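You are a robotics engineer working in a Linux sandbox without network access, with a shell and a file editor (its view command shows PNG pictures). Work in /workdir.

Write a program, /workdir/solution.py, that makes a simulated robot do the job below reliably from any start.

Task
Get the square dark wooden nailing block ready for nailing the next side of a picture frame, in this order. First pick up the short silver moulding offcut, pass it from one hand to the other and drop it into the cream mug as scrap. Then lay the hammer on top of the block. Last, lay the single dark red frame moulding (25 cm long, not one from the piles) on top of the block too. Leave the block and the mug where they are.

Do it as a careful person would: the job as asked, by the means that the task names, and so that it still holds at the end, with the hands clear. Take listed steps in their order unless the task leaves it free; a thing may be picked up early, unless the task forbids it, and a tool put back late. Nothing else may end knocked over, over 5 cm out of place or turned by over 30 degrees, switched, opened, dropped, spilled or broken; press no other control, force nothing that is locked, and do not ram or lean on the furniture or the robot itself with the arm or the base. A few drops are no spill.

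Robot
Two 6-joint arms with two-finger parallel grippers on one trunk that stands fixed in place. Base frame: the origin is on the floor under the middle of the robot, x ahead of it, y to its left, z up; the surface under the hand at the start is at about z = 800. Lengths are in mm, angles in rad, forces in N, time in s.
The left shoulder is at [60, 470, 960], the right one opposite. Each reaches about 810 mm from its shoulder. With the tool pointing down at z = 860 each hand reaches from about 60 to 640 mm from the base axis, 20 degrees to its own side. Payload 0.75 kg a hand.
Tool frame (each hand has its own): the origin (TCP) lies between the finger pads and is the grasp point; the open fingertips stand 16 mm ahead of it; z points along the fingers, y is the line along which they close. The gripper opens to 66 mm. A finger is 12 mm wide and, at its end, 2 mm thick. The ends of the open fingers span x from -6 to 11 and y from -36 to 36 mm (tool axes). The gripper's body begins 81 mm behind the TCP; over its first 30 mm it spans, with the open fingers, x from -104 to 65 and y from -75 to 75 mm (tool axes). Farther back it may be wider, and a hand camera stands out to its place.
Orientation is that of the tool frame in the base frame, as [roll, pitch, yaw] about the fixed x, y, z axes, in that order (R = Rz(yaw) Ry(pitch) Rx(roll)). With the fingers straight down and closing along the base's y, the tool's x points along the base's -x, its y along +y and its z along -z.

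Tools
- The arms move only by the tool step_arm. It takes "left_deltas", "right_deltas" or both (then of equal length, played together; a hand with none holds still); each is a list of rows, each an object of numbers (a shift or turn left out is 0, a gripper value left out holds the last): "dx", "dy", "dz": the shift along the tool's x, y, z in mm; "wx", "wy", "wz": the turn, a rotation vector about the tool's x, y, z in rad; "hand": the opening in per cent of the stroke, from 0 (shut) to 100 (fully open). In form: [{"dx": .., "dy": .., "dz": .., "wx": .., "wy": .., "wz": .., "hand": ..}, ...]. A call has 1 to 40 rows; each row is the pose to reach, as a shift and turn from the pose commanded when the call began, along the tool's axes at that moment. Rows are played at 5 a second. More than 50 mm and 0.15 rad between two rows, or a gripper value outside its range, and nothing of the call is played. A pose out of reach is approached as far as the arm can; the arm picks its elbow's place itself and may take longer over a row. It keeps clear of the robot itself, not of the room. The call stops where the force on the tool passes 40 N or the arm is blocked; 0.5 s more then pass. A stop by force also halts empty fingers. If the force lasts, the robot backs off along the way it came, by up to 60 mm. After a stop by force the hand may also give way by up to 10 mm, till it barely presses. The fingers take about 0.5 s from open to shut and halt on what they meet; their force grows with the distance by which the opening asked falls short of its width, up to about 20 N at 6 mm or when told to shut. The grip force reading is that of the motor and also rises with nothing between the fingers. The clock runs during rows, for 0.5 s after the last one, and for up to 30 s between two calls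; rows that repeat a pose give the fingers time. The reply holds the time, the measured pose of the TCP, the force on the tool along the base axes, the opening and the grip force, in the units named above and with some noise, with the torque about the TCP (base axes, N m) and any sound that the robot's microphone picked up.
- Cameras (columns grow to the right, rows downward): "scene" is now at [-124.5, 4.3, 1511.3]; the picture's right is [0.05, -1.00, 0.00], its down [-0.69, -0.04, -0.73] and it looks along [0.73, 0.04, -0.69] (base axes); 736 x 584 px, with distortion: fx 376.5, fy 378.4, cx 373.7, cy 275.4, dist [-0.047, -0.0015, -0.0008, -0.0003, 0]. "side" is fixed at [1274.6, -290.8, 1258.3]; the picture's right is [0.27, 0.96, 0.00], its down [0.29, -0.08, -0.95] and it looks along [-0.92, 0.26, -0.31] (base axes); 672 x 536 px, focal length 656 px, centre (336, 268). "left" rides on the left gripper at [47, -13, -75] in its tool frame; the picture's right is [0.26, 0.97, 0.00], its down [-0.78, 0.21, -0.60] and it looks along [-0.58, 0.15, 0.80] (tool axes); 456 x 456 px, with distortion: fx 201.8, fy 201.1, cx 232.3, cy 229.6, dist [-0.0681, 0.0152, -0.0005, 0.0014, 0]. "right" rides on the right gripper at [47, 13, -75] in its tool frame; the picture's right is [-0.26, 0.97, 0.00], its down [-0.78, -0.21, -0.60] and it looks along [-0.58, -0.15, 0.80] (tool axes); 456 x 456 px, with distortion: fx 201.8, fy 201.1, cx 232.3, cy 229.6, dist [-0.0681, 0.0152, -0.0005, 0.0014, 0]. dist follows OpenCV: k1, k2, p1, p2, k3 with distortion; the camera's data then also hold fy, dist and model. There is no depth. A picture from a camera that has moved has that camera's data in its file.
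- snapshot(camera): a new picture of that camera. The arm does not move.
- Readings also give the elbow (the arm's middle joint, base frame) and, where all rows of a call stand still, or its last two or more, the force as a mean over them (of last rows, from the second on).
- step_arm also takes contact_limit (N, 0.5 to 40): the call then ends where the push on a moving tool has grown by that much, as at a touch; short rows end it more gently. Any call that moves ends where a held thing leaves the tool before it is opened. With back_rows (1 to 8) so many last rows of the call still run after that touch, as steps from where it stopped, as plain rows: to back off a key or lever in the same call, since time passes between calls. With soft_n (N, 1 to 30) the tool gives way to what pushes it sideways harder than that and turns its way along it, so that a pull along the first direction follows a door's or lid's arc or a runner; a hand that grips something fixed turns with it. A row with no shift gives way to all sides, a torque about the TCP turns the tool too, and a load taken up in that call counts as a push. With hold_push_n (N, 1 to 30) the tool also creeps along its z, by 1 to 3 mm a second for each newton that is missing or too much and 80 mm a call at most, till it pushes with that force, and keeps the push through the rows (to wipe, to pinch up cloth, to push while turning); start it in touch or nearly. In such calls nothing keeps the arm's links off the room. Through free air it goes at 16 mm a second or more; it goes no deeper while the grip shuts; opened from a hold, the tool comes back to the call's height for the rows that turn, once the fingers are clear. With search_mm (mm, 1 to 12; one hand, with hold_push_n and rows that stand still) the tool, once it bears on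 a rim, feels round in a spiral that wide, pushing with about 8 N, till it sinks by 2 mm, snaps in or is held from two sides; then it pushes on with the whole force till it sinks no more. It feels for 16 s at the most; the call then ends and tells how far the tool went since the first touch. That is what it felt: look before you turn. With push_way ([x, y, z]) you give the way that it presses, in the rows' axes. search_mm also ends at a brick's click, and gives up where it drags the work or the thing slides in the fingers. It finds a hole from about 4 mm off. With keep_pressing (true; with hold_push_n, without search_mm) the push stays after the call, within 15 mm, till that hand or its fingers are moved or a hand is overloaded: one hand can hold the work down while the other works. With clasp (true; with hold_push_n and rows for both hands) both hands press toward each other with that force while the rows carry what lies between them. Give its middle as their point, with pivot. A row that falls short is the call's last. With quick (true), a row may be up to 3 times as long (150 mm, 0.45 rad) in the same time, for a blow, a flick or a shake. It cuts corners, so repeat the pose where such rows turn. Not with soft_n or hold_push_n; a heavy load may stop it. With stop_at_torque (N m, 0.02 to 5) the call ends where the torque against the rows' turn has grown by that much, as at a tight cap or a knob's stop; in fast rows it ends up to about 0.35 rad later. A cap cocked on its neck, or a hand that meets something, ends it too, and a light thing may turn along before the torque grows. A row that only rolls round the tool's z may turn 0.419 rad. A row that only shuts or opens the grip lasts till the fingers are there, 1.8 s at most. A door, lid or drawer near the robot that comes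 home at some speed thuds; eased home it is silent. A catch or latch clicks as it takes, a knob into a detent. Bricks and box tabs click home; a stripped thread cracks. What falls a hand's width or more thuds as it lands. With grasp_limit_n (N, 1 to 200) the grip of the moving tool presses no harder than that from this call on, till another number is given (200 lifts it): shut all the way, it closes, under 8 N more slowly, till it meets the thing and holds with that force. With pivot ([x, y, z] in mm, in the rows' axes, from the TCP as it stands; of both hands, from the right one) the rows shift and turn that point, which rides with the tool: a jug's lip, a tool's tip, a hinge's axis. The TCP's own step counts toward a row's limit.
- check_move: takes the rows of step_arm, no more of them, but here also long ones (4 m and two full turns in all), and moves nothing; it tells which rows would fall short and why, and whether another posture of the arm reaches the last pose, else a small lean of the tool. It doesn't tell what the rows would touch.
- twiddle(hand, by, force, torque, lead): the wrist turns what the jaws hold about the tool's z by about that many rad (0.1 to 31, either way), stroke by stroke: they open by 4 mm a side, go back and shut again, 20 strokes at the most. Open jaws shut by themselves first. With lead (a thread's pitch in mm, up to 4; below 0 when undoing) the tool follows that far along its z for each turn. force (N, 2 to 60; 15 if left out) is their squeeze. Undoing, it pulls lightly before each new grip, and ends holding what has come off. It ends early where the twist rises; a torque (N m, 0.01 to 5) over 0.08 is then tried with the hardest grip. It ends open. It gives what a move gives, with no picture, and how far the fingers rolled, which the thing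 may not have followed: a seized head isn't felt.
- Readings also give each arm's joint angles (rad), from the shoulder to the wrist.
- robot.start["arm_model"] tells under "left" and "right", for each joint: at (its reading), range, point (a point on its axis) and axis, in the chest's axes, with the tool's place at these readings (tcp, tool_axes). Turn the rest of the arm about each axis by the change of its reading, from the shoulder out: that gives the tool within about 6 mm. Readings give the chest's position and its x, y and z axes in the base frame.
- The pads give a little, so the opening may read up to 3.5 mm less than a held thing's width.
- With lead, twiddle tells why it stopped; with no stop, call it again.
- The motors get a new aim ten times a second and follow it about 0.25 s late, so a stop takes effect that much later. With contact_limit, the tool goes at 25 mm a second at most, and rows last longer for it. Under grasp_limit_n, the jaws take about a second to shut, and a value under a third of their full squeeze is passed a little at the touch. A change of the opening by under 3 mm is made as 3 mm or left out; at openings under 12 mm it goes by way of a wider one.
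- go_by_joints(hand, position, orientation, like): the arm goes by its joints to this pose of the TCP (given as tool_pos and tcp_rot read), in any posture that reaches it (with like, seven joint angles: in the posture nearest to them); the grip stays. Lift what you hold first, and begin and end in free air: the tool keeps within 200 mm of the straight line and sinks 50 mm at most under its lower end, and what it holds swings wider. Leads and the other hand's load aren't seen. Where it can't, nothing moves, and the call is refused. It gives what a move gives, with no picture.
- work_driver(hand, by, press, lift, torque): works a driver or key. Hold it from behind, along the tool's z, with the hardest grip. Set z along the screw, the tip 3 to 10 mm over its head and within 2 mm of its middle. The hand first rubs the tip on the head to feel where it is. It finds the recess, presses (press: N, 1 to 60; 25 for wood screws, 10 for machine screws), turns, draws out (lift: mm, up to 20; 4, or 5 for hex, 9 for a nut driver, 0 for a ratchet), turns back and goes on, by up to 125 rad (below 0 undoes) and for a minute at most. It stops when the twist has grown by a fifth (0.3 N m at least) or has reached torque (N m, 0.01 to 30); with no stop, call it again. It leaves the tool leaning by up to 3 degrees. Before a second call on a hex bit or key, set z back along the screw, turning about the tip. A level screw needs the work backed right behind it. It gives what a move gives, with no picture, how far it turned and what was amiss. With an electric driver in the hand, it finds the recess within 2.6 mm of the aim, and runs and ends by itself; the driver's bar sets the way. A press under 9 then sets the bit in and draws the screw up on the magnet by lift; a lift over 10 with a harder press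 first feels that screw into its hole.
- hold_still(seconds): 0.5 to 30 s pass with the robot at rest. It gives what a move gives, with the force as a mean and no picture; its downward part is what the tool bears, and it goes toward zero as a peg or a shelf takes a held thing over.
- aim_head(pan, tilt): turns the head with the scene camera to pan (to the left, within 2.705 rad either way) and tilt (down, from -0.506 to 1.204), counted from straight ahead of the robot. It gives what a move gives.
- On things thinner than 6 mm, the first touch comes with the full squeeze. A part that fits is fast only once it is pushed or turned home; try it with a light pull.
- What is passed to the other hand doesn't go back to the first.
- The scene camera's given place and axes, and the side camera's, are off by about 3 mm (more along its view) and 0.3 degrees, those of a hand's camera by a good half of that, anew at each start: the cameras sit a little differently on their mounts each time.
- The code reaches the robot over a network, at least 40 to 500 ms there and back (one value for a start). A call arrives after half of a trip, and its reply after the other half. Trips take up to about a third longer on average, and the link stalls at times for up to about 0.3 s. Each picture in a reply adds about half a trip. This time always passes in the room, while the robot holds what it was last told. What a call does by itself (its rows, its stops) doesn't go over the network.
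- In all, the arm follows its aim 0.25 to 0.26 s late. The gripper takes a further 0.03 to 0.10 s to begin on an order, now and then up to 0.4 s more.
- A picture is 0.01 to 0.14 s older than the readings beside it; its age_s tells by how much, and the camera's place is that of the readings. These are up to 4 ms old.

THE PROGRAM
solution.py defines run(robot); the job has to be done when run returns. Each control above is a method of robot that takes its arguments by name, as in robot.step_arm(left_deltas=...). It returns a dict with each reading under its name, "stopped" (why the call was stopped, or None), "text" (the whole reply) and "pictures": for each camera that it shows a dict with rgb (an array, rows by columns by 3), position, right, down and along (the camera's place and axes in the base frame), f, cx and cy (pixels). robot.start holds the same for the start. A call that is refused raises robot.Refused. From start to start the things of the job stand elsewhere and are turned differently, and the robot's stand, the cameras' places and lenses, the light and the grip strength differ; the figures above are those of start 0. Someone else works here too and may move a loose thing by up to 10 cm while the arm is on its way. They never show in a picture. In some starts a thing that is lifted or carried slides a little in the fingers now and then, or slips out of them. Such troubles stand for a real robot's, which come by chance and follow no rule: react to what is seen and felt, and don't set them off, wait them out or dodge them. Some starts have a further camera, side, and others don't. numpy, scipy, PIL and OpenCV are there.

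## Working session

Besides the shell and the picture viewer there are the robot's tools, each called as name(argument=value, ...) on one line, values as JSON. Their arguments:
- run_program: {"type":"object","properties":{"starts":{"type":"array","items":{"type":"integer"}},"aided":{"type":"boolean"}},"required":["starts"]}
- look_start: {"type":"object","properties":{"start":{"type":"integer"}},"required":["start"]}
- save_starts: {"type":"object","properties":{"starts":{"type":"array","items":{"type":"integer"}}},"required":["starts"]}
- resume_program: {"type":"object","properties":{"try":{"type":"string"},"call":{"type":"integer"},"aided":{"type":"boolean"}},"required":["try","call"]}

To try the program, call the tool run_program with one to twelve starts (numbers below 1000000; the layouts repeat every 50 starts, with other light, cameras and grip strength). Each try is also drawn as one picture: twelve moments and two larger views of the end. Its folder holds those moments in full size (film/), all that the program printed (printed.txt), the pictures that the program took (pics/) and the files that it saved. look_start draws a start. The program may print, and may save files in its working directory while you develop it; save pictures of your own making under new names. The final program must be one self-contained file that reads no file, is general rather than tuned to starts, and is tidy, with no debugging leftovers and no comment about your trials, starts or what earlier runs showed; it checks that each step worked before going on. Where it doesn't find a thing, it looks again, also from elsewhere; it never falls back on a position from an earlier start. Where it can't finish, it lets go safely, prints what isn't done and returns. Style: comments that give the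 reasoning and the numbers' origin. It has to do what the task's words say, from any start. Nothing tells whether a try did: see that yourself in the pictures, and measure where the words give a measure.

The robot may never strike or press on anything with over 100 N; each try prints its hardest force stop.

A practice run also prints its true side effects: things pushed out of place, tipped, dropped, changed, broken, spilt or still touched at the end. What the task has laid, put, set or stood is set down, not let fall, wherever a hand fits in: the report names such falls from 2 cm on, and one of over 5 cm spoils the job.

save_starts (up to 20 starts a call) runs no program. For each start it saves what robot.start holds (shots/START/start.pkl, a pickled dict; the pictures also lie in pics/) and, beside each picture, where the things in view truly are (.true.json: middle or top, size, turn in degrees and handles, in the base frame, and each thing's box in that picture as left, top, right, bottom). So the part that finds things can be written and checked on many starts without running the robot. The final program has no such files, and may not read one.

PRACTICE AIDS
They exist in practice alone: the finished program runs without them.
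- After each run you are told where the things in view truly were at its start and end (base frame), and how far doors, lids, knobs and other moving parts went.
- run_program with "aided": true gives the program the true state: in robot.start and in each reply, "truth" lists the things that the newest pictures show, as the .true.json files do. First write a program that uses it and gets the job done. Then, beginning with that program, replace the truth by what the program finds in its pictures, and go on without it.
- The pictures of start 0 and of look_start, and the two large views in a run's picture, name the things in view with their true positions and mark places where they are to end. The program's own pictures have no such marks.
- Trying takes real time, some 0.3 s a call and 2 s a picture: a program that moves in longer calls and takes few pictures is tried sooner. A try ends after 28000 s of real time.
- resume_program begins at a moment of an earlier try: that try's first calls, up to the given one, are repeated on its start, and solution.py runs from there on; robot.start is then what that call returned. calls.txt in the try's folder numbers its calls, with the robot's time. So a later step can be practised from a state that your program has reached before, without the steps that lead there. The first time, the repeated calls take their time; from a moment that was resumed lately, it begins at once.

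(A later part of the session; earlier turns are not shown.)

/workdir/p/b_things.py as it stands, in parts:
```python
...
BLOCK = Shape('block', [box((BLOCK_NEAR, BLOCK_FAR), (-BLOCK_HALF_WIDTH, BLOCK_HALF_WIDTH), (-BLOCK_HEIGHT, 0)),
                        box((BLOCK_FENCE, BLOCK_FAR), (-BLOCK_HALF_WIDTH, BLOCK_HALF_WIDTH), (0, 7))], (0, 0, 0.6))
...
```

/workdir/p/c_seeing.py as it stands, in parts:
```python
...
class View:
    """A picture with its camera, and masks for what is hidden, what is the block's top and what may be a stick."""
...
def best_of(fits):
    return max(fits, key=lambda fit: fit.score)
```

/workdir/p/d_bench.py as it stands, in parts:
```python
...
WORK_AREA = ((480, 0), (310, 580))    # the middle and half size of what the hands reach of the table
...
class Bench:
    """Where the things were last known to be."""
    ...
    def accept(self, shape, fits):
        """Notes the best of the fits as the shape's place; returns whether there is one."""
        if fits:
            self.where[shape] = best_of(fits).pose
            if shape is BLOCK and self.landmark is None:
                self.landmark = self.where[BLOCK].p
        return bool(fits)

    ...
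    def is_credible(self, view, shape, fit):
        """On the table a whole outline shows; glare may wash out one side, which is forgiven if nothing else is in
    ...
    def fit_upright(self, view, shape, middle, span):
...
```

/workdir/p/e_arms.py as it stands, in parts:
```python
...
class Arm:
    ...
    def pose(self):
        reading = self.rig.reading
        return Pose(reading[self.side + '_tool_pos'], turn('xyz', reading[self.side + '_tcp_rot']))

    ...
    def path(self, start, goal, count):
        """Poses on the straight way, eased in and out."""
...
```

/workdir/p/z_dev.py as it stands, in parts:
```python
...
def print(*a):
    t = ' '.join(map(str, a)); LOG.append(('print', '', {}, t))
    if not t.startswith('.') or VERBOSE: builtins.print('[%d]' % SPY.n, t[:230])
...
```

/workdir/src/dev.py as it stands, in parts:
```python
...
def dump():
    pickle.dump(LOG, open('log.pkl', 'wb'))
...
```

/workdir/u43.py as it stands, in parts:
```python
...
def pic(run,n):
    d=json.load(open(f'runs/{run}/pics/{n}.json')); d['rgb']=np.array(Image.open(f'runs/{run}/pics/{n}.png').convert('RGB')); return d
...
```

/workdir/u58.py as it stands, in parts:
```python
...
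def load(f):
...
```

```bash
cd /workdir && cat p/g_job.py
```

```text
# --------------------------------------------------------------------------------------------------- job

TRIES = 10    # for each step; drawing a stick closer counts as one
# The giving fingers close behind the offcut's middle, yet on its 40 mm long lip; the taking fingers come over
# the other end and keep their tips some 15 mm clear of them.
GIVER_BEHIND, TAKER_AHEAD = 13.0, 26.0


class Job:
    def __init__(self, robot):
        self.bench = Bench()
        self.rig = Rig(robot, self.bench)
        self.found = None    # what the last survey found; None once the hands have been at work since
        self.first_view = self.first_places = None    # the first scene picture, and where the things were in it
        self.empty_mug = None    # the colours of its inside
        self.passed = self.scrapped = False
        self.pulls = 0    # since the last pick
        self.delivered = set()    # what a hand has let go of, on purpose, where it belongs

    # ---- looking

    def survey(self):
        """Finds everything in the scene picture, with the hands out of the way."""
        self.withdraw()
        self.rig.call('aim_head', pan=0.0, tilt=0.8)
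        view, found = self.rig.view('scene'), set()
        if self.first_view:
            view.compare(self.first_view, self.first_places)
        for shape in (BLOCK, MUG):
            if not self.bench.locate(view, shape):
                self.look_around(shape, [] if shape is BLOCK else [BLOCK])
            if shape is MUG and self.passed and self.bench.locate_across_mug(view):
                found.add(OFFCUT)
            self.bench.mask(view, shape)
        if self.first_view:
            view.compare_block(self.first_view, self.first_places[BLOCK], self.bench.where[BLOCK])
        self.scrapped = self.mug_has_changed(view) and OFFCUT not in found
        if self.scrapped:
            self.bench.where.pop(OFFCUT, None)
        for stick in (MOULDING, HAMMER) if self.scrapped or OFFCUT in found else STICKS:
            if not self.bench.locate(view, stick):
                if self.first_view:
                    continue
                self.look_around(stick, [BLOCK, MUG, *found])    # the work begins only once every place is known
            self.bench.mask(view, stick)
            found.add(stick)
        self.found = found
        if not self.first_view:
            self.first_view, self.first_places = view, dict(self.bench.where)

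    def mug_has_changed(self, view):
        """The offcut and its shadow change most of what shows of the mug's inside; grain changes next to none."""
        mouth = box(steps(30, 2), steps(30, 2), (0,))
        inside = view.colours(self.bench.where[MUG].apply(mouth[np.linalg.norm(mouth, axis=1) < 30]))
        if not self.passed:
            self.empty_mug = inside
        return np.mean(np.abs(inside - self.empty_mug).max(axis=1) > 0.12) > 0.25

    def other_views(self):
        """Views from elsewhere, each with the region to search: the head turned, then each hand from above."""
        self.rig.move({arm: arm.park.shifted((-100, 60 * arm.outward, 30)) for arm in self.rig.arms})
        for pan in (0.3, -0.3):
            self.rig.call('aim_head', pan=pan, tilt=0.9)
            yield self.rig.view('scene'), WORK_AREA
        for arm, x in product(self.rig.arms, (300, 420, 540)):
            self.rig.move({other: other.park for other in self.rig.arms} |
                          {arm: Pose([x, 250 * arm.outward, 1020], tool_axes(0))})
            yield self.rig.view(arm.side), (arm.pose.p + (40, 0, 0), (160, 280))

    def look_around(self, shape, known):
        """Looks for the shape from elsewhere, taking none of the known things for it.

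        A clear fit ends the search; a doubtful one has to beat those in all other views.
        """
        fits = []
        for view, region in self.other_views():
            for other in known:
                self.bench.mask(view, other)
            fits += [fit for fit in self.bench.candidates(view, shape, region) if fit.score > 0.5]
            if any(fit.score > CLEAR_FIT for fit in fits):
                break
        if not self.bench.accept(shape, fits):
            raise Lost(f'the {shape.name} is nowhere to be seen')
        self.withdraw()

    def look_at_stick(self, arm, stick, pose):
        """The stick's pose as the hand's camera has it, that is, with the error of this hand's readings."""
        view, pivot, across = self.rig.view(arm.side), pose.apply(stick.balance), heading(pose.yaw + np.pi / 2)
        if not is_flat_on_table(pose):
            view.mark_block_roughly(self.bench.where[BLOCK])
        fits = []
        for rest in stick.rests:
            # The hand leans by some degrees from its reading, which shows as a slope of the stick.
            poses = [stick.rolled(pose, rest).turned(turn('z', yaw) @ spin(slope * across), pivot)
                     for yaw in steps(0.3, 0.07) for slope in steps(0.08, 0.08)]
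            for found in view.search(stick, poses, box(steps(45, 5), steps(45, 5), (0,)), 4, keep=5):
                fit = view.refine(stick, found, (8, 8, 4, 0.05, 0.05, 0.1), 7, stick.balance)
                # Long edges fit as well anywhere along their length, so the nearer of two like fits is taken.
                away = np.linalg.norm(fit.pose.apply(stick.balance) - pivot)
                fits.append(fit._replace(score=fit.score - 0.002 * away - 0.1 * (rest is not stick.rest(pose))))
        fit = best_of(fits)
        in_the_open = is_flat_on_table(pose) and self.bench.gap_to_block(pose.apply(stick.spine)).min() > 35
        if fit.seen < 0.25 or fit.quality < (0.6 if in_the_open else 0.42):    # it shows poorly against the block
            self.bench.missed.append((stick, self.bench.where[stick].p))
            raise Setback(f'the {stick.name} is not where it was seen')
        # Height and slope are better known from what it rests on than from one picture.
        shift = (fit.pose.apply(stick.balance) - pivot) * (1, 1, 0)
        return stick.rolled(pose, stick.rest(fit.pose)).turned(turn('z', fit.pose.yaw - pose.yaw), pivot).shifted(shift)

    def look_at_offer(self, giver, taker, hand, span):
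        """The giving hand's pose as the taking hand sees it within span of hand, or None.

        The offcut itself is no mark to go by: end-on it is small, and it may mirror the table or the lamp.
        """
        view, axes, shape = self.rig.view(taker.side), taker.pose.R, hand_shape(giver.width)
        view.hide([box((-60, 60), (-200, 200), (-105, -200))], hand)    # the wrist, which is not in the model
        view.hide(OFFCUT.parts, hand @ giver.held)
        # From this side a turn about the base's x hardly shows, so that one is left as read.
        tilts = box((0,), steps(0.11, 0.11), steps(0.11, 0.11))
        poses = [Pose(hand.p, spin(axes @ tilt) @ giver.pose.R) for tilt in tilts]
        fit = best_of(view.refine(shape, found, (15, 15, 15, 0.01, 0.1, 0.1), 4) for found in
                      view.search(shape, poses, box(steps(span, 3), steps(span, 3), (0,)) @ axes.T, 3))
        # Each hand is up to 2 cm from its reading; a fit that is farther off than both together is a false one.
        return fit.pose if fit.quality > 0.65 and np.linalg.norm(fit.pose.p - giver.pose.p) < 45 else None

    def look_at_load(self, arm):
        """Corrects the offcut's pose in the hand, where it can only have slid and swung."""
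        view, pads = self.rig.view(arm.side), np.array([PAD_X, 0, FINGERTIP / 2])
        view.pose = arm.pose.inv() @ view.pose    # for the fit, the tool's frame is the base
        poses = [arm.held.turned(turn('y', swing), pads) for swing in steps(0.35, 0.05)]
        fits = [view.refine(HELD_OFFCUT, found, (4, 1, 4, 0.03, 0.1, 0.03), 3, found.inv().apply(pads)) for found in
                [arm.held] + view.search(HELD_OFFCUT, poses, box(steps(12, 2), (0,), steps(12, 4)), 1.5, keep=8)]
        ends = [(-OFFCUT.half, 0, 0), (OFFCUT.half, 0, 0)]
        slides = [np.linalg.norm(fit.pose.apply(ends) - arm.held.apply(ends)) for fit in fits]
        fit = best_of(fit._replace(score=fit.score - 0.003 * slide) for fit, slide in zip(fits, slides))
        if fit.seen > 0.3 and fit.quality > 0.75:
            arm.held = fit.pose

    def look_at_mug(self, arm):
        """Notes the mug's place as the hand's camera has it; returns whether it shows."""
        view, mug = self.rig.view(arm.side), self.bench.where[MUG]
        view.hide([box((-54, 54), (-18, 18), (-12, 12))], arm.pose @ arm.held)
        fits = [view.refine(MUG, found, (8, 8, 4, 0.04, 0.04, 0.01), 5)
                for found in view.search(MUG, [mug], box(steps(130, 2.5), steps(130, 2.5), (0,)), 2, keep=4)]
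        # Fingers and load may hide most of the rim. A short arc will do, but only where the mug is expected.
        fits = [fit for fit in fits
                if fit.quality > 0.8 and fit.seen > (0.1 if np.linalg.norm(fit.pose.p - mug.p) < 25 else 0.3)]
        if fits:
            self.bench.where[MUG] = flat([*best_of(fits).pose.p[:2], MUG_RIM], 0)
        return bool(fits)

    # ---- handling

    def withdraw(self):
        """Puts back what a hand still holds, then takes both hands up and aside."""
        for arm in self.rig.arms:
            if arm.load:
                origin, arm.origin = arm.origin, None    # if the way back fails, the next try sets it down on the spot
                if origin:
                    arm.move(arm.pose.raised(80), 12)    # out of the mug, or off the block
                    self.carry(arm, Pose([*origin.p[:2], arm.pose.p[2]], origin.R))
                arm.sink(arm.pose.raised(TABLE - arm.pose.p[2]))
                self.bench.where[arm.load] = arm.pose @ arm.held
            if arm.width < 35:
                arm.release()
        low = [arm for arm in self.rig.arms if arm.pose.p[2] < MUG_RIM + 60]
        if low:    # together, as they may be close to each other
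            rise = MUG_RIM + 70 - min(arm.pose.p[2] for arm in low)
            self.rig.move({arm: arm.pose.raised(rise) for arm in low}, 14)
        self.rig.move({arm: arm.park for arm in self.rig.arms}, opening=STROKE)

    def come_down(self, arm, stick, tool_at, heights, opening):
        """Lowers the hand toward tool_at(pose), looking at each height, since the stick may be moved meanwhile.

        Returns the stick's pose as the hand sees it.
        """
        pose = self.bench.where[stick]
        arm.check_reach(tool_at(pose))
        for height in heights:
            first, above = height == heights[0], tool_at(pose).raised(height)
            arm.move(above, 25 if first else 12, opening)
            if height < 50:
                arm.settle(above)
            last, pose = pose, self.look_at_stick(arm, stick, pose)
            along, across, _ = flat(last.apply(stick.balance), last.yaw).inv().apply(pose.apply(stick.balance))
            if abs(along) > 40 or abs(across) > (30 if first else 15):    # more than the hand's error explains
                raise Setback(f'the {stick.name} has been moved')
            if stick is MOULDING:    # the hand sees only its far end, ever more aslant, so the survey is as good
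                pose = pose.shifted(-(0.5 if first else 1) * along * last.R[:, 0])
        return pose

    def pick(self, arm, stick, grip):
        self.bench.tried.append((stick, self.bench.where[stick].p, grip))
        heights = (140, 70, 35) if stick is HAMMER else (140, 65, 25, 8)    # lower, the fingers hide the hammer's head
        pose = self.come_down(arm, stick, lambda pose: grip.tool(stick, pose), heights, stick.opening)
        tool = grip.tool(stick, pose)
        arm.settle(tool.raised(8))
        # Under what leans or lies across the mug, there is nothing to touch.
        floor = tool.raised(-20 if is_level(pose) and pose.p[2] < MUG_RIM else -5)
        arm.sink(floor)
        self.bench.carried.add(stick)
        if abs(grip.roll) > 0.1:    # closing lifts the lower tip of a rolled hand, so the hand follows it down
            arm.fingers(stick.rest(pose).width + 7)
            arm.sink(floor)
        arm.fingers(0)
        rest = min([stick.rest(pose)] + stick.rests, key=lambda rest: abs(rest.width - arm.width))
        if not arm.grips(rest.width):
            raise Setback(f'the fingers did not close on the {stick.name} as planned')
        # Closing centres the stick between the pads; only along its length does the hand's true place count.
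        slide = (arm.pose.p - tool.p) @ pose.R[:, 0] * pose.R[:, 0]
        arm.take_load(stick, tool.shifted(slide).inv() @ stick.rolled(pose, rest))
        lowest = pose.apply(stick.spine)[:, 2].min() - 4
        lifted = arm.pose.raised(max(BLOCK_TOP + CARRY - lowest, 30))
        arm.move(lifted, 10)
        arm.settle(lifted)

    def hand_over(self, giver, taker):
        """Offers the offcut over the free table before the block, its free end sloping up toward the taker."""
        for sideways in (40, 0, 80):    # another try gets another background
            offer = Pose(self.bench.where[BLOCK].p + (-215, sideways * giver.outward, 65),
                         tool_axes(-giver.outward * np.pi / 2, np.radians(50)))
            giver.move(offer)
            giver.settle(offer)
            held = self.take_over(giver, taker)
            if held:
                giver.release(20)
                self.passed = True
                taker.take_load(OFFCUT, held)
                giver.move(giver.pose.backed(70), 12)
                return
            taker.release(30)
            taker.move(taker.pose.backed(110), 12)
        giver.move(Pose(offer.p, tool_axes(offer.yaw + np.pi)))
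        raise Setback('the hands did not meet')

    def take_over(self, giver, taker):
        """Brings the taker end-on over the offcut and shuts it; gives the offcut's pose in it, or None."""
        hand, offcut = giver.pose, giver.pose @ giver.held
        free_end, on_edge = -np.sign(giver.held.R[0, 0]), giver.load_width < 23
        # The taker closes crosswise to the giver. On a mitred end, its pads keep toward the long outer face.
        width = FACE_UP.width if on_edge else ON_EDGE.width
        anchor = np.array([free_end * TAKER_AHEAD, 0 if on_edge else -4, 0])
        z = -free_end * offcut.R[:, 0]
        y = unit(np.cross(z, (-1, 0, 0)))    # its camera is toward the robot, where it has room and sees the table
        axes = np.c_[np.cross(y, z), y, z]

        def tool():
            return Pose((hand @ giver.held).apply(anchor) - PAD_X * axes[:, 0], axes)

        taker.move(tool().backed(140), opening=STROKE)
        for distance, span in ((75, 36), (45, 24), (15, 12)):
            taker.move(tool().backed(distance), 12)
            taker.settle(tool().backed(distance))
            seen = self.look_at_offer(giver, taker, hand, span)
            if seen is None and distance == 45:
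                return None
            hand = seen or hand
            taker.settle(tool().backed(distance))
        taker.move(tool(), 8)
        taker.settle(tool())
        taker.fingers(0)
        turns = axes.T @ offcut.R
        return Pose((PAD_X, 0, 0) - turns @ anchor, turns) if taker.grips(width) else None

    def drop_into_mug(self, arm):
        """Hangs the offcut straight down, dips it most of the way into the mug and lets go."""
        def over_mug(yaw, height):
            lead = arm.held.R[:, 0] * np.sign(arm.held.R[2, 0])
            axes = tool_axes(yaw, np.arctan2(lead[0], lead[2]))
            # The mitre's tip goes in first, so the aim is shifted a little toward it.
            tip = arm.held.apply([0, -3, 0]) + OFFCUT.half * lead
            return Pose(self.bench.where[MUG].p + height * UP - axes @ tip, axes)

        def on_the_spot(yaw):
            return Pose([*arm.pose.p[:2], over_mug(yaw, 35).p[2]], over_mug(yaw, 35).R)

        for attempt in range(3):
            self.look_at_load(arm)    # away from the mug, against whose inside it hardly shows
            yaw = min(steps(np.pi, 0.1),
                      key=lambda yaw: posture_cost(arm, over_mug(yaw, 30)) + posture_cost(arm, on_the_spot(yaw)))
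            aside = on_the_spot(yaw)
            arm.move(aside, 14)
            arm.move(over_mug(yaw, 25 + 30 * attempt))    # from higher up, the camera sees more
            before = self.bench.where[MUG]
            if self.look_at_mug(arm):
                arm.move(over_mug(yaw, 25), 14)
                arm.settle(over_mug(yaw, 25))
                if np.linalg.norm(self.bench.where[MUG].p - before.p) > 10 and self.look_at_mug(arm):
                    arm.settle(over_mug(yaw, 25))
                arm.sink(over_mug(yaw, -65), 20)
                if arm.pose.p[2] < over_mug(yaw, -40).p[2]:    # otherwise it has met the rim
                    arm.release(16)
                    self.delivered.add(OFFCUT)
                    arm.move(arm.pose.raised(90), 12)
                    return
                arm.move(over_mug(yaw, 45), 12)
            arm.move(aside)
        raise Setback('the offcut did not go into the mug')

    def scrap_offcut(self):
        mug = self.bench.where[MUG]
        taker, giver = sorted(self.rig.arms, key=lambda arm: np.linalg.norm(arm.shoulder - mug.p))
        # It does not go back to the first hand. Picked up again at a slant, it can still be hung into the mug.
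        arm, pitches = (taker, PITCHES[-3:]) if self.passed else (giver, PITCHES)
        grip = cheapest(pick_options(self.bench, arm, OFFCUT, pitches, GIVER_BEHIND)).grip
        if self.pull_if_needed(arm, OFFCUT, grip):
            return
        self.pick(arm, OFFCUT, grip)
        if not self.passed:
            self.hand_over(giver, taker)
            giver.move(giver.park, opening=STROKE)
        self.drop_into_mug(taker)

    def carry(self, arm, goal):
        """Takes the load straight to goal, or over the top if the hand or the load would come near the mug."""
        def gap(tool):
            centres, radii = arm.balls(tool, arm.width)
            spine = (tool @ arm.held).apply(arm.load.spine)
            return min((self.bench.gap_to_mug(centres) - radii).min(), self.bench.gap_to_mug(spine).min() - 9)

        # A way that is no nearer than its ends is safe, unless these are already within the mug's margin.
        if min(map(gap, arm.path(arm.pose, goal, 20))) < np.clip(min(gap(arm.pose), gap(goal)) - 2, 0, 20):
            detour = MUG_RIM + 35 - BLOCK_TOP - CARRY
            arm.move(arm.pose.raised(detour), 12)
            arm.move(goal.raised(detour), 18)
        arm.move(goal, 18)

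    def pull_closer(self, arm, stick, hold):
        planned, drag = self.bench.where[stick], plan_drag(self.bench, arm, stick, hold)

        def tool_at(pose):
            moved = (pose.p - planned.p) * (1, 1, 0)
            return hold.tool.turned(turn('z', pose.yaw - planned.yaw), planned.p).shifted(moved)

        tool = tool_at(self.come_down(arm, stick, tool_at, (140, 60), hold.opening))
        arm.move(tool.raised(25), 12)
        arm.settle(tool.raised(25))
        arm.sink(tool.raised(-20))
        arm.fingers(0)
        arm.move(arm.pose.shifted(drag).raised(-hold.press), 10)
        arm.fingers(hold.opening)
        arm.move(arm.pose.backed(-8).raised(70), 12)

    def pull_if_needed(self, arm, stick, grip):
        """Draws the stick closer, twice at most, if it cannot be picked well where it lies; returns whether it has."""
        hold = self.pulls < 2 and hold_for_pull(self.bench, arm, stick, grip)
        if hold:
            self.pull_closer(arm, stick, hold)
        self.pulls = self.pulls + 1 if hold else 0
        return bool(hold)

    def lay_on_block(self, stick):
        _, arm, grip, release, place = plan_transfer(self.bench, self.rig.arms, stick)
        if self.pull_if_needed(arm, stick, grip):
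            return
        self.pick(arm, stick, grip)
        self.carry(arm, release.above(stick, place))
        # The block is loose too. Partly hidden, it is less exactly found, so only a clear shift counts.
        block, view = self.bench.where[BLOCK], self.rig.view('scene')
        view.hide(stick.parts, arm.pose @ arm.held)
        if self.bench.locate(view, BLOCK) and np.linalg.norm(self.bench.where[BLOCK].p - block.p) > 20:
            place = self.bench.where[BLOCK] @ block.inv() @ place
            self.carry(arm, release.above(stick, place))
        arm.settle(release.above(stick, place))
        tool = release.tool(stick, place)
        arm.move(tool.raised(12), 8)
        arm.sink(tool.raised(-20))
        arm.release()
        self.bench.where[stick] = place
        self.delivered.add(stick)
        arm.move(arm.pose.raised(70), 12)

    # ---- the steps, each until it holds

    def is_done(self, stick):
        if self.found is None:
            self.survey()
        if stick is OFFCUT and self.scrapped:
            return True
        if stick not in self.found:
            self.look_around(stick, [BLOCK, MUG, *self.found])
            self.found.add(stick)
        # What has only fallen onto the block is taken up again and set down.
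        return stick is not OFFCUT and stick in self.delivered and self.bench.lies_on_block(stick)

    def see_through(self, stick):
        """Returns whether the stick is where it belongs."""
        for tries_left in range(TRIES, -1, -1):
            try:
                if self.is_done(stick):
                    return True
                if tries_left:
                    self.found = None
                    self.delivered.discard(stick)
                    if stick is OFFCUT:
                        self.scrap_offcut()
                    else:
                        self.lay_on_block(stick)
            except Setback as setback:
                print(f'Setback: {setback}.')
            except Lost as lost:
                print(f'{lost}.'.capitalize())
                if stick in self.delivered:
                    print(f'The {stick.name} was let go of in its place, but no picture confirms that it is there.')
                return stick in self.delivered
        return False


def run(robot):
    job = Job(robot)
    # The hammer comes up once more, as laying the moulding must not have pushed it off.
    todo = [(OFFCUT, 'the offcut from hand to hand and into the mug'), (HAMMER, 'the hammer onto the block'),
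            (MOULDING, 'the moulding onto the block'), (HAMMER, 'the last check of the hammer')]
    while todo and job.see_through(todo[0][0]):
        todo.pop(0)
    for _ in range(2):
        try:
            job.withdraw()
            break
        except Setback as setback:
            print(f'The hands are not clear: {setback}.')
    print('Not done: ' + '; '.join(what for _, what in todo) + '.' if todo else 'Done.')
```

View /workdir/v/m.png

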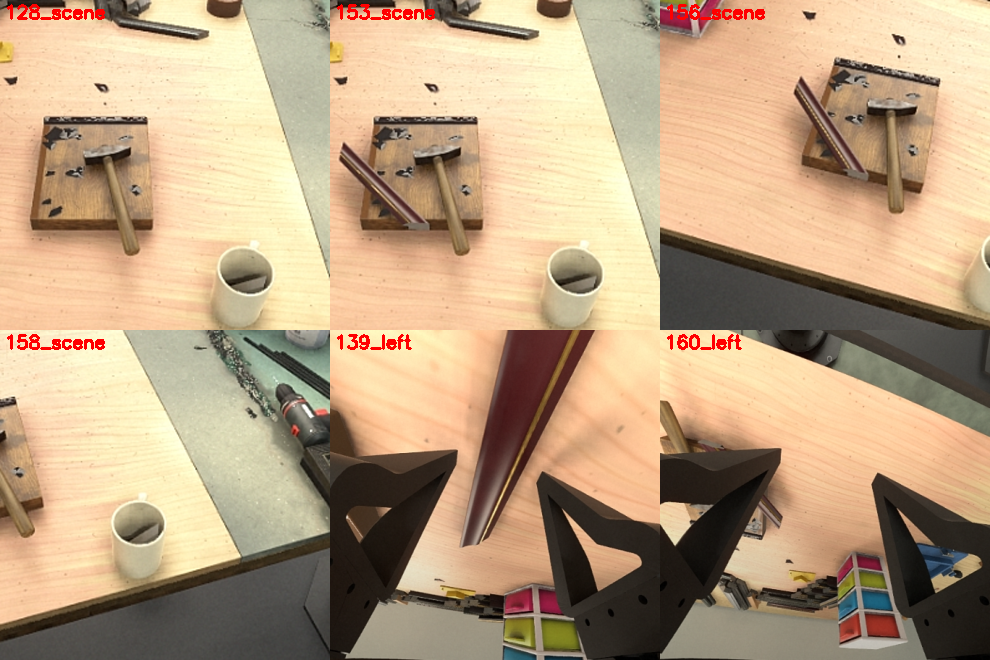

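```bash
cd /workdir && cat u43.py | head -60; cat ed.py; ls
```

```text
from u40 import *
from PIL import Image
def pic(run,n):
    d=json.load(open(f'runs/{run}/pics/{n}.json')); d['rgb']=np.array(Image.open(f'runs/{run}/pics/{n}.png').convert('RGB')); return d
def mugclear(b,arm,tool,opening):
    c,r=arm.balls(tool,opening); g=b.gap_to_mug(c)-r; return round(g.min()),int(g.argmin())
if __name__=='__main__':
  j=world(37); b=j.bench; b.where.pop(OFFCUT)
  for n in ('077_scene','091_scene','112_scene','128_scene','154_scene'):
    v=View(pic('027_start137',n))
    for sh in (BLOCK,MUG): b.locate(v,sh); b.mask(v,sh)
    ok=b.locate(v,HAMMER); h=b.where[HAMMER]; t=plan_transfer(b,j.rig.arms,HAMMER)
    tool=t.grip.tool(HAMMER,h); hold=hold_for_pull(b,t.arm,HAMMER,t.grip)
    print(n,ok,h.p.round(),round(np.degrees(h.yaw)),'mug',b.where[MUG].p.round(),t.arm.side,'cost',round(t.cost),'way',t.grip.way,np.degrees(t.grip[2:]).round(),'stretch',round(t.arm.stretch(tool)),'mugclear',mugclear(b,t.arm,tool,46),hold and (hold.opening,plan_drag(b,t.arm,HAMMER,hold).round()))
def sub(f,a,b):
    s=open(f).read(); assert s.count(a)==1,(f,a[:60],s.count(a)); open(f,'w').write(s.replace(a,b))
def between(f,a,b,new):
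    s=open(f).read(); i=s.index(a); j=s.index(b,i); open(f,'w').write(s[:i]+new+s[j:])
bf.py
build.py
calls.py
crop.py
data.py
e1.py
e2.py
e3.py
e4.py
e5.py
ed.py
ends.py
fr.py
geo.py
gf.py
lg.py
mont.py
nlib.py
nlib_old.py
old
p
pics
pm.py
pr.py
runs
sh.py
shots
solution.py
src
start0
t1.py
t10.py
t11.py
t12.py
t13.py
t14.py
t15.py
t2.py
t3.py
t4.py
t5.py
t6.py
t7.py
t8.py
t9.py
tab.py
tplan.py
tr.py
u1.py
u10.py
u11.py
u12.py
u13.py
u14.py
u15.py
u16.py
u17.py
u18.py
u19.py
u2.py
u20.py
u21.py
u22.py
u23.py
u24.py
u25.py
u26.py
u27.py
u28.py
u28o.py
u29.py
u3.py
u30.py
u31.py
u32.py
u33.py
u34.py
u35.py
u36.py
u37.py
u38.py
u39.py
u4.py
u40.py
u41.py
u42.py
u43.py
u44.py
u45.py
u46.py
u47.py
u48.py
u49.py
u5.py
u50.py
u50o.py
u51.py
u52.py
u53.py
u54.py
u55.py
u56.py
u57.py
u58.py
u59.py
u6.py
u60.py
u61.py
u62.py
u63.py
u7.py
u8.py
u9.py
v
vlib.py
```

```bash
cd /workdir && cat u40.py | head -40; cat > u64.py <<'EOF'
from u43 import *
run='037_start49'
b=Bench()
for n in ('004_scene','078_scene','092_scene','114_scene','128_scene','153_scene','156_scene','158_scene'):
    v=View(pic(run,n))
    fits=b.fit_upright(v,BLOCK,*WORK_AREA); fits.sort(key=lambda f:-f.score)
    print(n,[(tuple(f.pose.p.round()[:2].astype(int).tolist()),round(float(np.degrees(f.pose.yaw))),round(float(f.quality),2),round(float(f.seen),2),round(float(f.score),2)) for f in fits[:4]])
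    b.accept(BLOCK,[f for f in fits if b.is_credible(v,BLOCK,f)])
EOF
python u64.py
```

```text
# planned grips from true places: clearance to the block, planned places
from nlib import *
import json,pickle
from u28 import truepose,T
def world(s):
    st=pickle.load(open(f'shots/{s}/start.pkl','rb')); TR={}
    for cam in ('scene','left','right','side'):
        try: TR.update(T({'truth':json.load(open(f'shots/{s}/pics/000_{cam}.true.json'))['things']}))
        except FileNotFoundError: pass
    class R: start=st; Refused=Exception
    j=Job(R())
    for sh in (BLOCK,MUG,*STICKS):
        p=truepose(sh,TR)
        if p is not None: j.bench.where[sh]=p
    j.bench.landmark=j.bench.where[BLOCK].p
    return j
def clear(b,arm,stick,grip):
    tool=grip.tool(stick,b.where[stick]); c,r=arm.balls(tool,stick.opening); return (b.gap_to_block(c)-r).min()
if __name__=='__main__':
  for s in range(40):
    j=world(s); b=j.bench
    if len(b.where)<5: print(s,'missing'); continue
    giver=j.rig.arms[0]; p=cheapest(pick_options(b,giver,OFFCUT,PITCHES,GIVER_BEHIND)); out='%2d blk %s off %3.0f'%(s,b.where[BLOCK].p[:2],clear(b,giver,OFFCUT,p.grip))
    b.where.pop(OFFCUT)
    for st in (HAMMER,MOULDING):
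        t=plan_transfer(b,j.rig.arms,st); q=b.where[BLOCK].inv()@t.place; h=hold_for_pull(b,t.arm,st,t.grip)
        out+=' | %s %s cl %3.0f c%4.0f p%2.0f r%3.0f (%4.0f %4.0f %4.0f)%s'%(st.name[:3],t.arm.side[0],clear(b,t.arm,st,t.grip),t.cost,*np.degrees([t.grip.pitch,t.grip.roll]),*q.p[:2],np.degrees(q.yaw),' PULL' if h else '     ')
        b.where[st]=t.place
    print(out)
004_scene [((519, 50), 0, 0.84, 1.0, 1.05), ((304, -227), 0, 0.67, 1.0, 0.81), ((519, 70), 0, 0.58, 1.0, 0.72), ((304, -186), -1, 0.52, 1.0, 0.64)]
078_scene [((519, 50), 0, 0.83, 1.0, 1.04), ((519, 51), 0, 0.82, 1.0, 1.02), ((520, 2), 1, 0.55, 1.0, 0.68), ((519, 31), -1, 0.54, 1.0, 0.67)]
092_scene [((520, 50), 0, 0.83, 1.0, 1.04), ((520, 51), 0, 0.82, 1.0, 1.02), ((520, 2), 1, 0.55, 1.0, 0.68), ((519, 80), 0, 0.51, 1.0, 0.64)]
114_scene [((519, 51), 0, 0.73, 1.0, 0.91), ((519, 51), 0, 0.73, 1.0, 0.89), ((520, 83), -1, 0.49, 1.0, 0.61), ((495, 81), 13, 0.49, 1.0, 0.6)]
128_scene [((519, 47), 0, 0.83, 1.0, 1.03), ((519, 48), 0, 0.79, 1.0, 0.98), ((516, 32), 5, 0.57, 1.0, 0.69), ((520, 90), -3, 0.51, 1.0, 0.63)]
153_scene [((519, 47), 0, 0.74, 1.0, 0.91), ((520, 47), 0, 0.73, 1.0, 0.9), ((519, 48), 0, 0.72, 1.0, 0.89), ((520, 91), -9, 0.56, 1.0, 0.68)]
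156_scene [((519, 46), 0, 0.74, 1.0, 0.91), ((519, 46), 0, 0.72, 1.0, 0.88), ((516, 87), -7, 0.55, 1.0, 0.67), ((518, 94), -3, 0.53, 1.0, 0.64)]
158_scene [((519, 48), 0, 0.74, 1.0, 0.91), ((521, 48), 0, 0.73, 1.0, 0.9), ((519, 48), 0, 0.72, 1.0, 0.89), ((518, 89), -7, 0.54, 1.0, 0.66)]
```

```bash
cd /workdir && cat u63.py | head -50; cat u62.py | head -40; ls runs | sed 's/_start.*//' | sort | uniq -c | tr '\n' ' '; du -sh runs
```

```text
import pickle
R=sum((pickle.load(open(f'v/later{i}.pkl','rb')) for i in (0,1)),[]); print(len(R))
f=lambda r:str(r).replace('np.float32','').replace('np.float64','')
print('false'); [print(f(r)) for r in sorted([r for r in R if r[5]],key=lambda r:-r[5][1])[:14]]
print('true on table, low'); [print(f(r)) for r in sorted([r for r in R if r[3]<825],key=lambda r:r[4][0] if r[4] else 0)[:8]]
print('true on block, low'); [print(f(r)) for r in sorted([r for r in R if r[3]>825],key=lambda r:r[4][1] if r[4] else 0)[:6]]
# later surveys (with the change mask): best true fit and best false fit on the table
from u28 import *
rows=[]; k=0
for run,S in surveys('0[12]*'):
    if run<'016': continue
    k+=1
    if k%2!=int(sys.argv[1]): continue
    TR=T(S[0][1]); SH=(BLOCK,MUG,*STICKS)
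    if any(truepose(s,TR) is None for s in SH): continue
    j=fakejob(S[0][1]); v0=j.rig.view('scene'); b=j.bench
    if not b.locate(v0,BLOCK): continue
    first={s:truepose(s,TR) for s in SH}; first[BLOCK]=b.where[BLOCK]; b.where.update(first)
    if max(first[s].p[2] for s in STICKS)>825: continue
    for n,r in S[1:]:
        TR.update(T(r)); t={s:truepose(s,TR) for s in SH}
        j.rig.robot.pic=r; j.rig.reading=r['reading']; v=j.rig.view('scene'); v.compare(v0,first)
        if not all(b.locate(v,s) and not b.mask(v,s) for s in (BLOCK,MUG)): continue
        v.compare_block(v0,first[BLOCK],b.where[BLOCK])
        for s in STICKS:
            if s is OFFCUT and np.linalg.norm((t[s].p-t[MUG].p)[:2])<60: b.where.pop(s,None); continue
            if t[s].p[2]>825: b.carried.add(s); b.where[s]=t[s].shifted((6,-6,0))
            F=[f for f in b.fit_stick(v,s,*WORK_AREA) if f.seen>0.4]; d=lambda f:np.linalg.norm((f.pose.p-t[s].p)[:2])
            good=[f for f in F if d(f)<60]; bad=[f for f in F if d(f)>100 and f.quality>0.6 and b.depth_on_block(f.pose.apply(s.spine)).max()<0]
            g=best_of(good) if good else None; w=best_of(bad) if bad else None
            rows.append((run,n,s.name,round(t[s].p[2]),g and (round(g.quality,2),round(g.score,2)),w and (round(w.quality,2),round(w.score,2),w.pose.p[:2].round().tolist())))
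            if g: b.where[s]=g.pose; b.mask(v,s)
pickle.dump(rows,open(f'v/later{sys.argv[1]}.pkl','wb'))
      1 003       1 004       2 005      10 006       2 007       8 008       4 009       6 010       8 011       6 014       8 015       7 016       9 017       4 018       4 019       4 020       3 021       4 022       6 023      12 024      12 025      12 026      10 027       1 028       1 029       1 030      12 032       1 033       1 034       2 035      12 036      10 037 5.9G	runs
```

```bash
cd /workdir && cat > u65.py <<'EOF'
# block fits in all survey pictures of the clean runs: true fit against best false one near it
from u43 import *
import glob,os,sys,pickle
rows=[]
runs=sorted(r for r in glob.glob('runs/0[23]*') if os.path.basename(r)>='024')
for k,r in enumerate(runs):
    if k%2!=int(sys.argv[1]): continue
    run=os.path.basename(r)
    calls=[l.split()[3] for l in open(r+'/calls.txt') if len(l.split())>3 and l.split()[0].isdigit()]
    names=sorted(os.path.basename(p)[:-4] for p in glob.glob(r+'/pics/*.png') if not os.path.basename(p).startswith('000'))
    snaps=[i for i,c in enumerate(calls) if c=='snapshot']
    if len(snaps)!=len(names): print(run,'skip',len(snaps),len(names)); continue
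    b=Bench()
    for i,n in zip(snaps,names):
        if 'scene' not in n or calls[i-1]!='aim_head': continue
        v=View(pic(run,n))
        fits=b.fit_upright(v,BLOCK,*WORK_AREA)
        if BLOCK not in b.where: b.accept(BLOCK,fits); first=b.where[BLOCK].p; continue
        top=best_of(fits); bad=[f for f in fits if np.linalg.norm(f.pose.p-top.pose.p)>15]
        w=max(bad,key=lambda f:f.quality)
        rows.append((run,n,round(float(top.quality),2),round(float(top.score),2),round(float(np.linalg.norm(top.pose.p-first))),round(float(w.quality),2),round(float(w.score),2),round(float(np.linalg.norm(w.pose.p-first)))))
        b.accept(BLOCK,[top])
pickle.dump(rows,open(f'v/blk{sys.argv[1]}.pkl','wb'))
EOF
(OMP_NUM_THREADS=1 python u65.py 0 & OMP_NUM_THREADS=1 python u65.py 1; wait); python - <<'EOF'
import pickle
R=sum((pickle.load(open(f'/workdir/v/blk{i}.pkl','rb')) for i in (0,1)),[]); print(len(R))
print('lowest true'); [print(r) for r in sorted(R,key=lambda r:r[2])[:16]]
print('highest false'); [print(r) for r in sorted(R,key=lambda r:-r[5])[:10]]
print('moved'); [print(r) for r in sorted(R,key=lambda r:-r[4])[:8]]
EOF
```

```text
028_start137 skip 27 13
030_start137 skip 91 74
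034_start137 skip 36 19
029_start137 skip 53 36
033_start137 skip 103 86
314
lowest true
('037_start49', '158_scene', 0.72, 0.9, 3, 0.57, 0.7, 41)
('037_start49', '153_scene', 0.74, 0.91, 3, 0.56, 0.68, 41)
('037_start49', '156_scene', 0.74, 0.91, 5, 0.57, 0.7, 34)
('035_start315', '158_scene', 0.77, 0.96, 2, 0.61, 0.74, 28)
('035_start315', '189_scene', 0.77, 0.95, 2, 0.59, 0.72, 26)
('027_start137', '154_scene', 0.78, 0.97, 2, 0.61, 0.76, 19)
('027_start137', '218_scene', 0.79, 0.97, 1, 0.65, 0.81, 33)
('032_start57', '141_scene', 0.8, 0.99, 2, 0.56, 0.69, 21)
('032_start57', '074_scene', 0.81, 1.01, 0, 0.58, 0.71, 19)
('035_start315', '019_scene', 0.81, 1.01, 0, 0.62, 0.77, 18)
('035_start315', '092_scene', 0.81, 1.01, 0, 0.6, 0.74, 18)
('035_start315', '118_scene', 0.81, 1.01, 0, 0.62, 0.76, 18)
('027_start137', '077_scene', 0.81, 1.01, 0, 0.58, 0.72, 19)
('027_start137', '091_scene', 0.81, 1.01, 0, 0.57, 0.7, 18)
('027_start137', '112_scene', 0.81, 1.01, 0, 0.58, 0.71, 19)
('027_start137', '128_scene', 0.81, 1.01, 0, 0.57, 0.71, 19)
highest false
('037_start42', '154_scene', 0.98, 1.21, 4, 0.75, 0.92, 25)
('024_start100', '151_scene', 0.94, 1.17, 1, 0.74, 0.91, 17)
('027_start222', '162_scene', 0.94, 1.16, 1, 0.73, 0.89, 18)
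('025_start112', '149_scene', 0.98, 1.21, 1, 0.72, 0.87, 39)
('027_start138', '163_scene', 0.98, 1.21, 1, 0.72, 0.88, 24)
('027_start180', '130_scene', 0.93, 1.16, 0, 0.72, 0.88, 45)
('032_start330', '129_scene', 0.97, 1.19, 1, 0.72, 0.88, 47)
('024_start108', '136_scene', 0.88, 1.1, 3, 0.71, 0.86, 38)
('027_start136', '156_scene', 0.96, 1.19, 2, 0.71, 0.87, 23)
('024_start110', '124_scene', 0.99, 1.22, 0, 0.71, 0.87, 45)
moved
('024_start104', '133_scene', 0.94, 1.16, 8, 0.64, 0.78, 30)
('024_start104', '167_scene', 0.91, 1.13, 8, 0.69, 0.84, 11)
('024_start104', '017_scene', 0.92, 1.14, 5, 0.56, 0.7, 33)
('024_start104', '091_scene', 0.91, 1.13, 5, 0.57, 0.71, 34)
('024_start113', '121_scene', 0.95, 1.17, 5, 0.59, 0.73, 34)
('024_start113', '142_scene', 0.94, 1.17, 5, 0.57, 0.71, 35)
('024_start113', '175_scene', 0.94, 1.16, 5, 0.58, 0.72, 35)
('026_start130', '170_scene', 0.9, 1.1, 5, 0.62, 0.77, 31)
```

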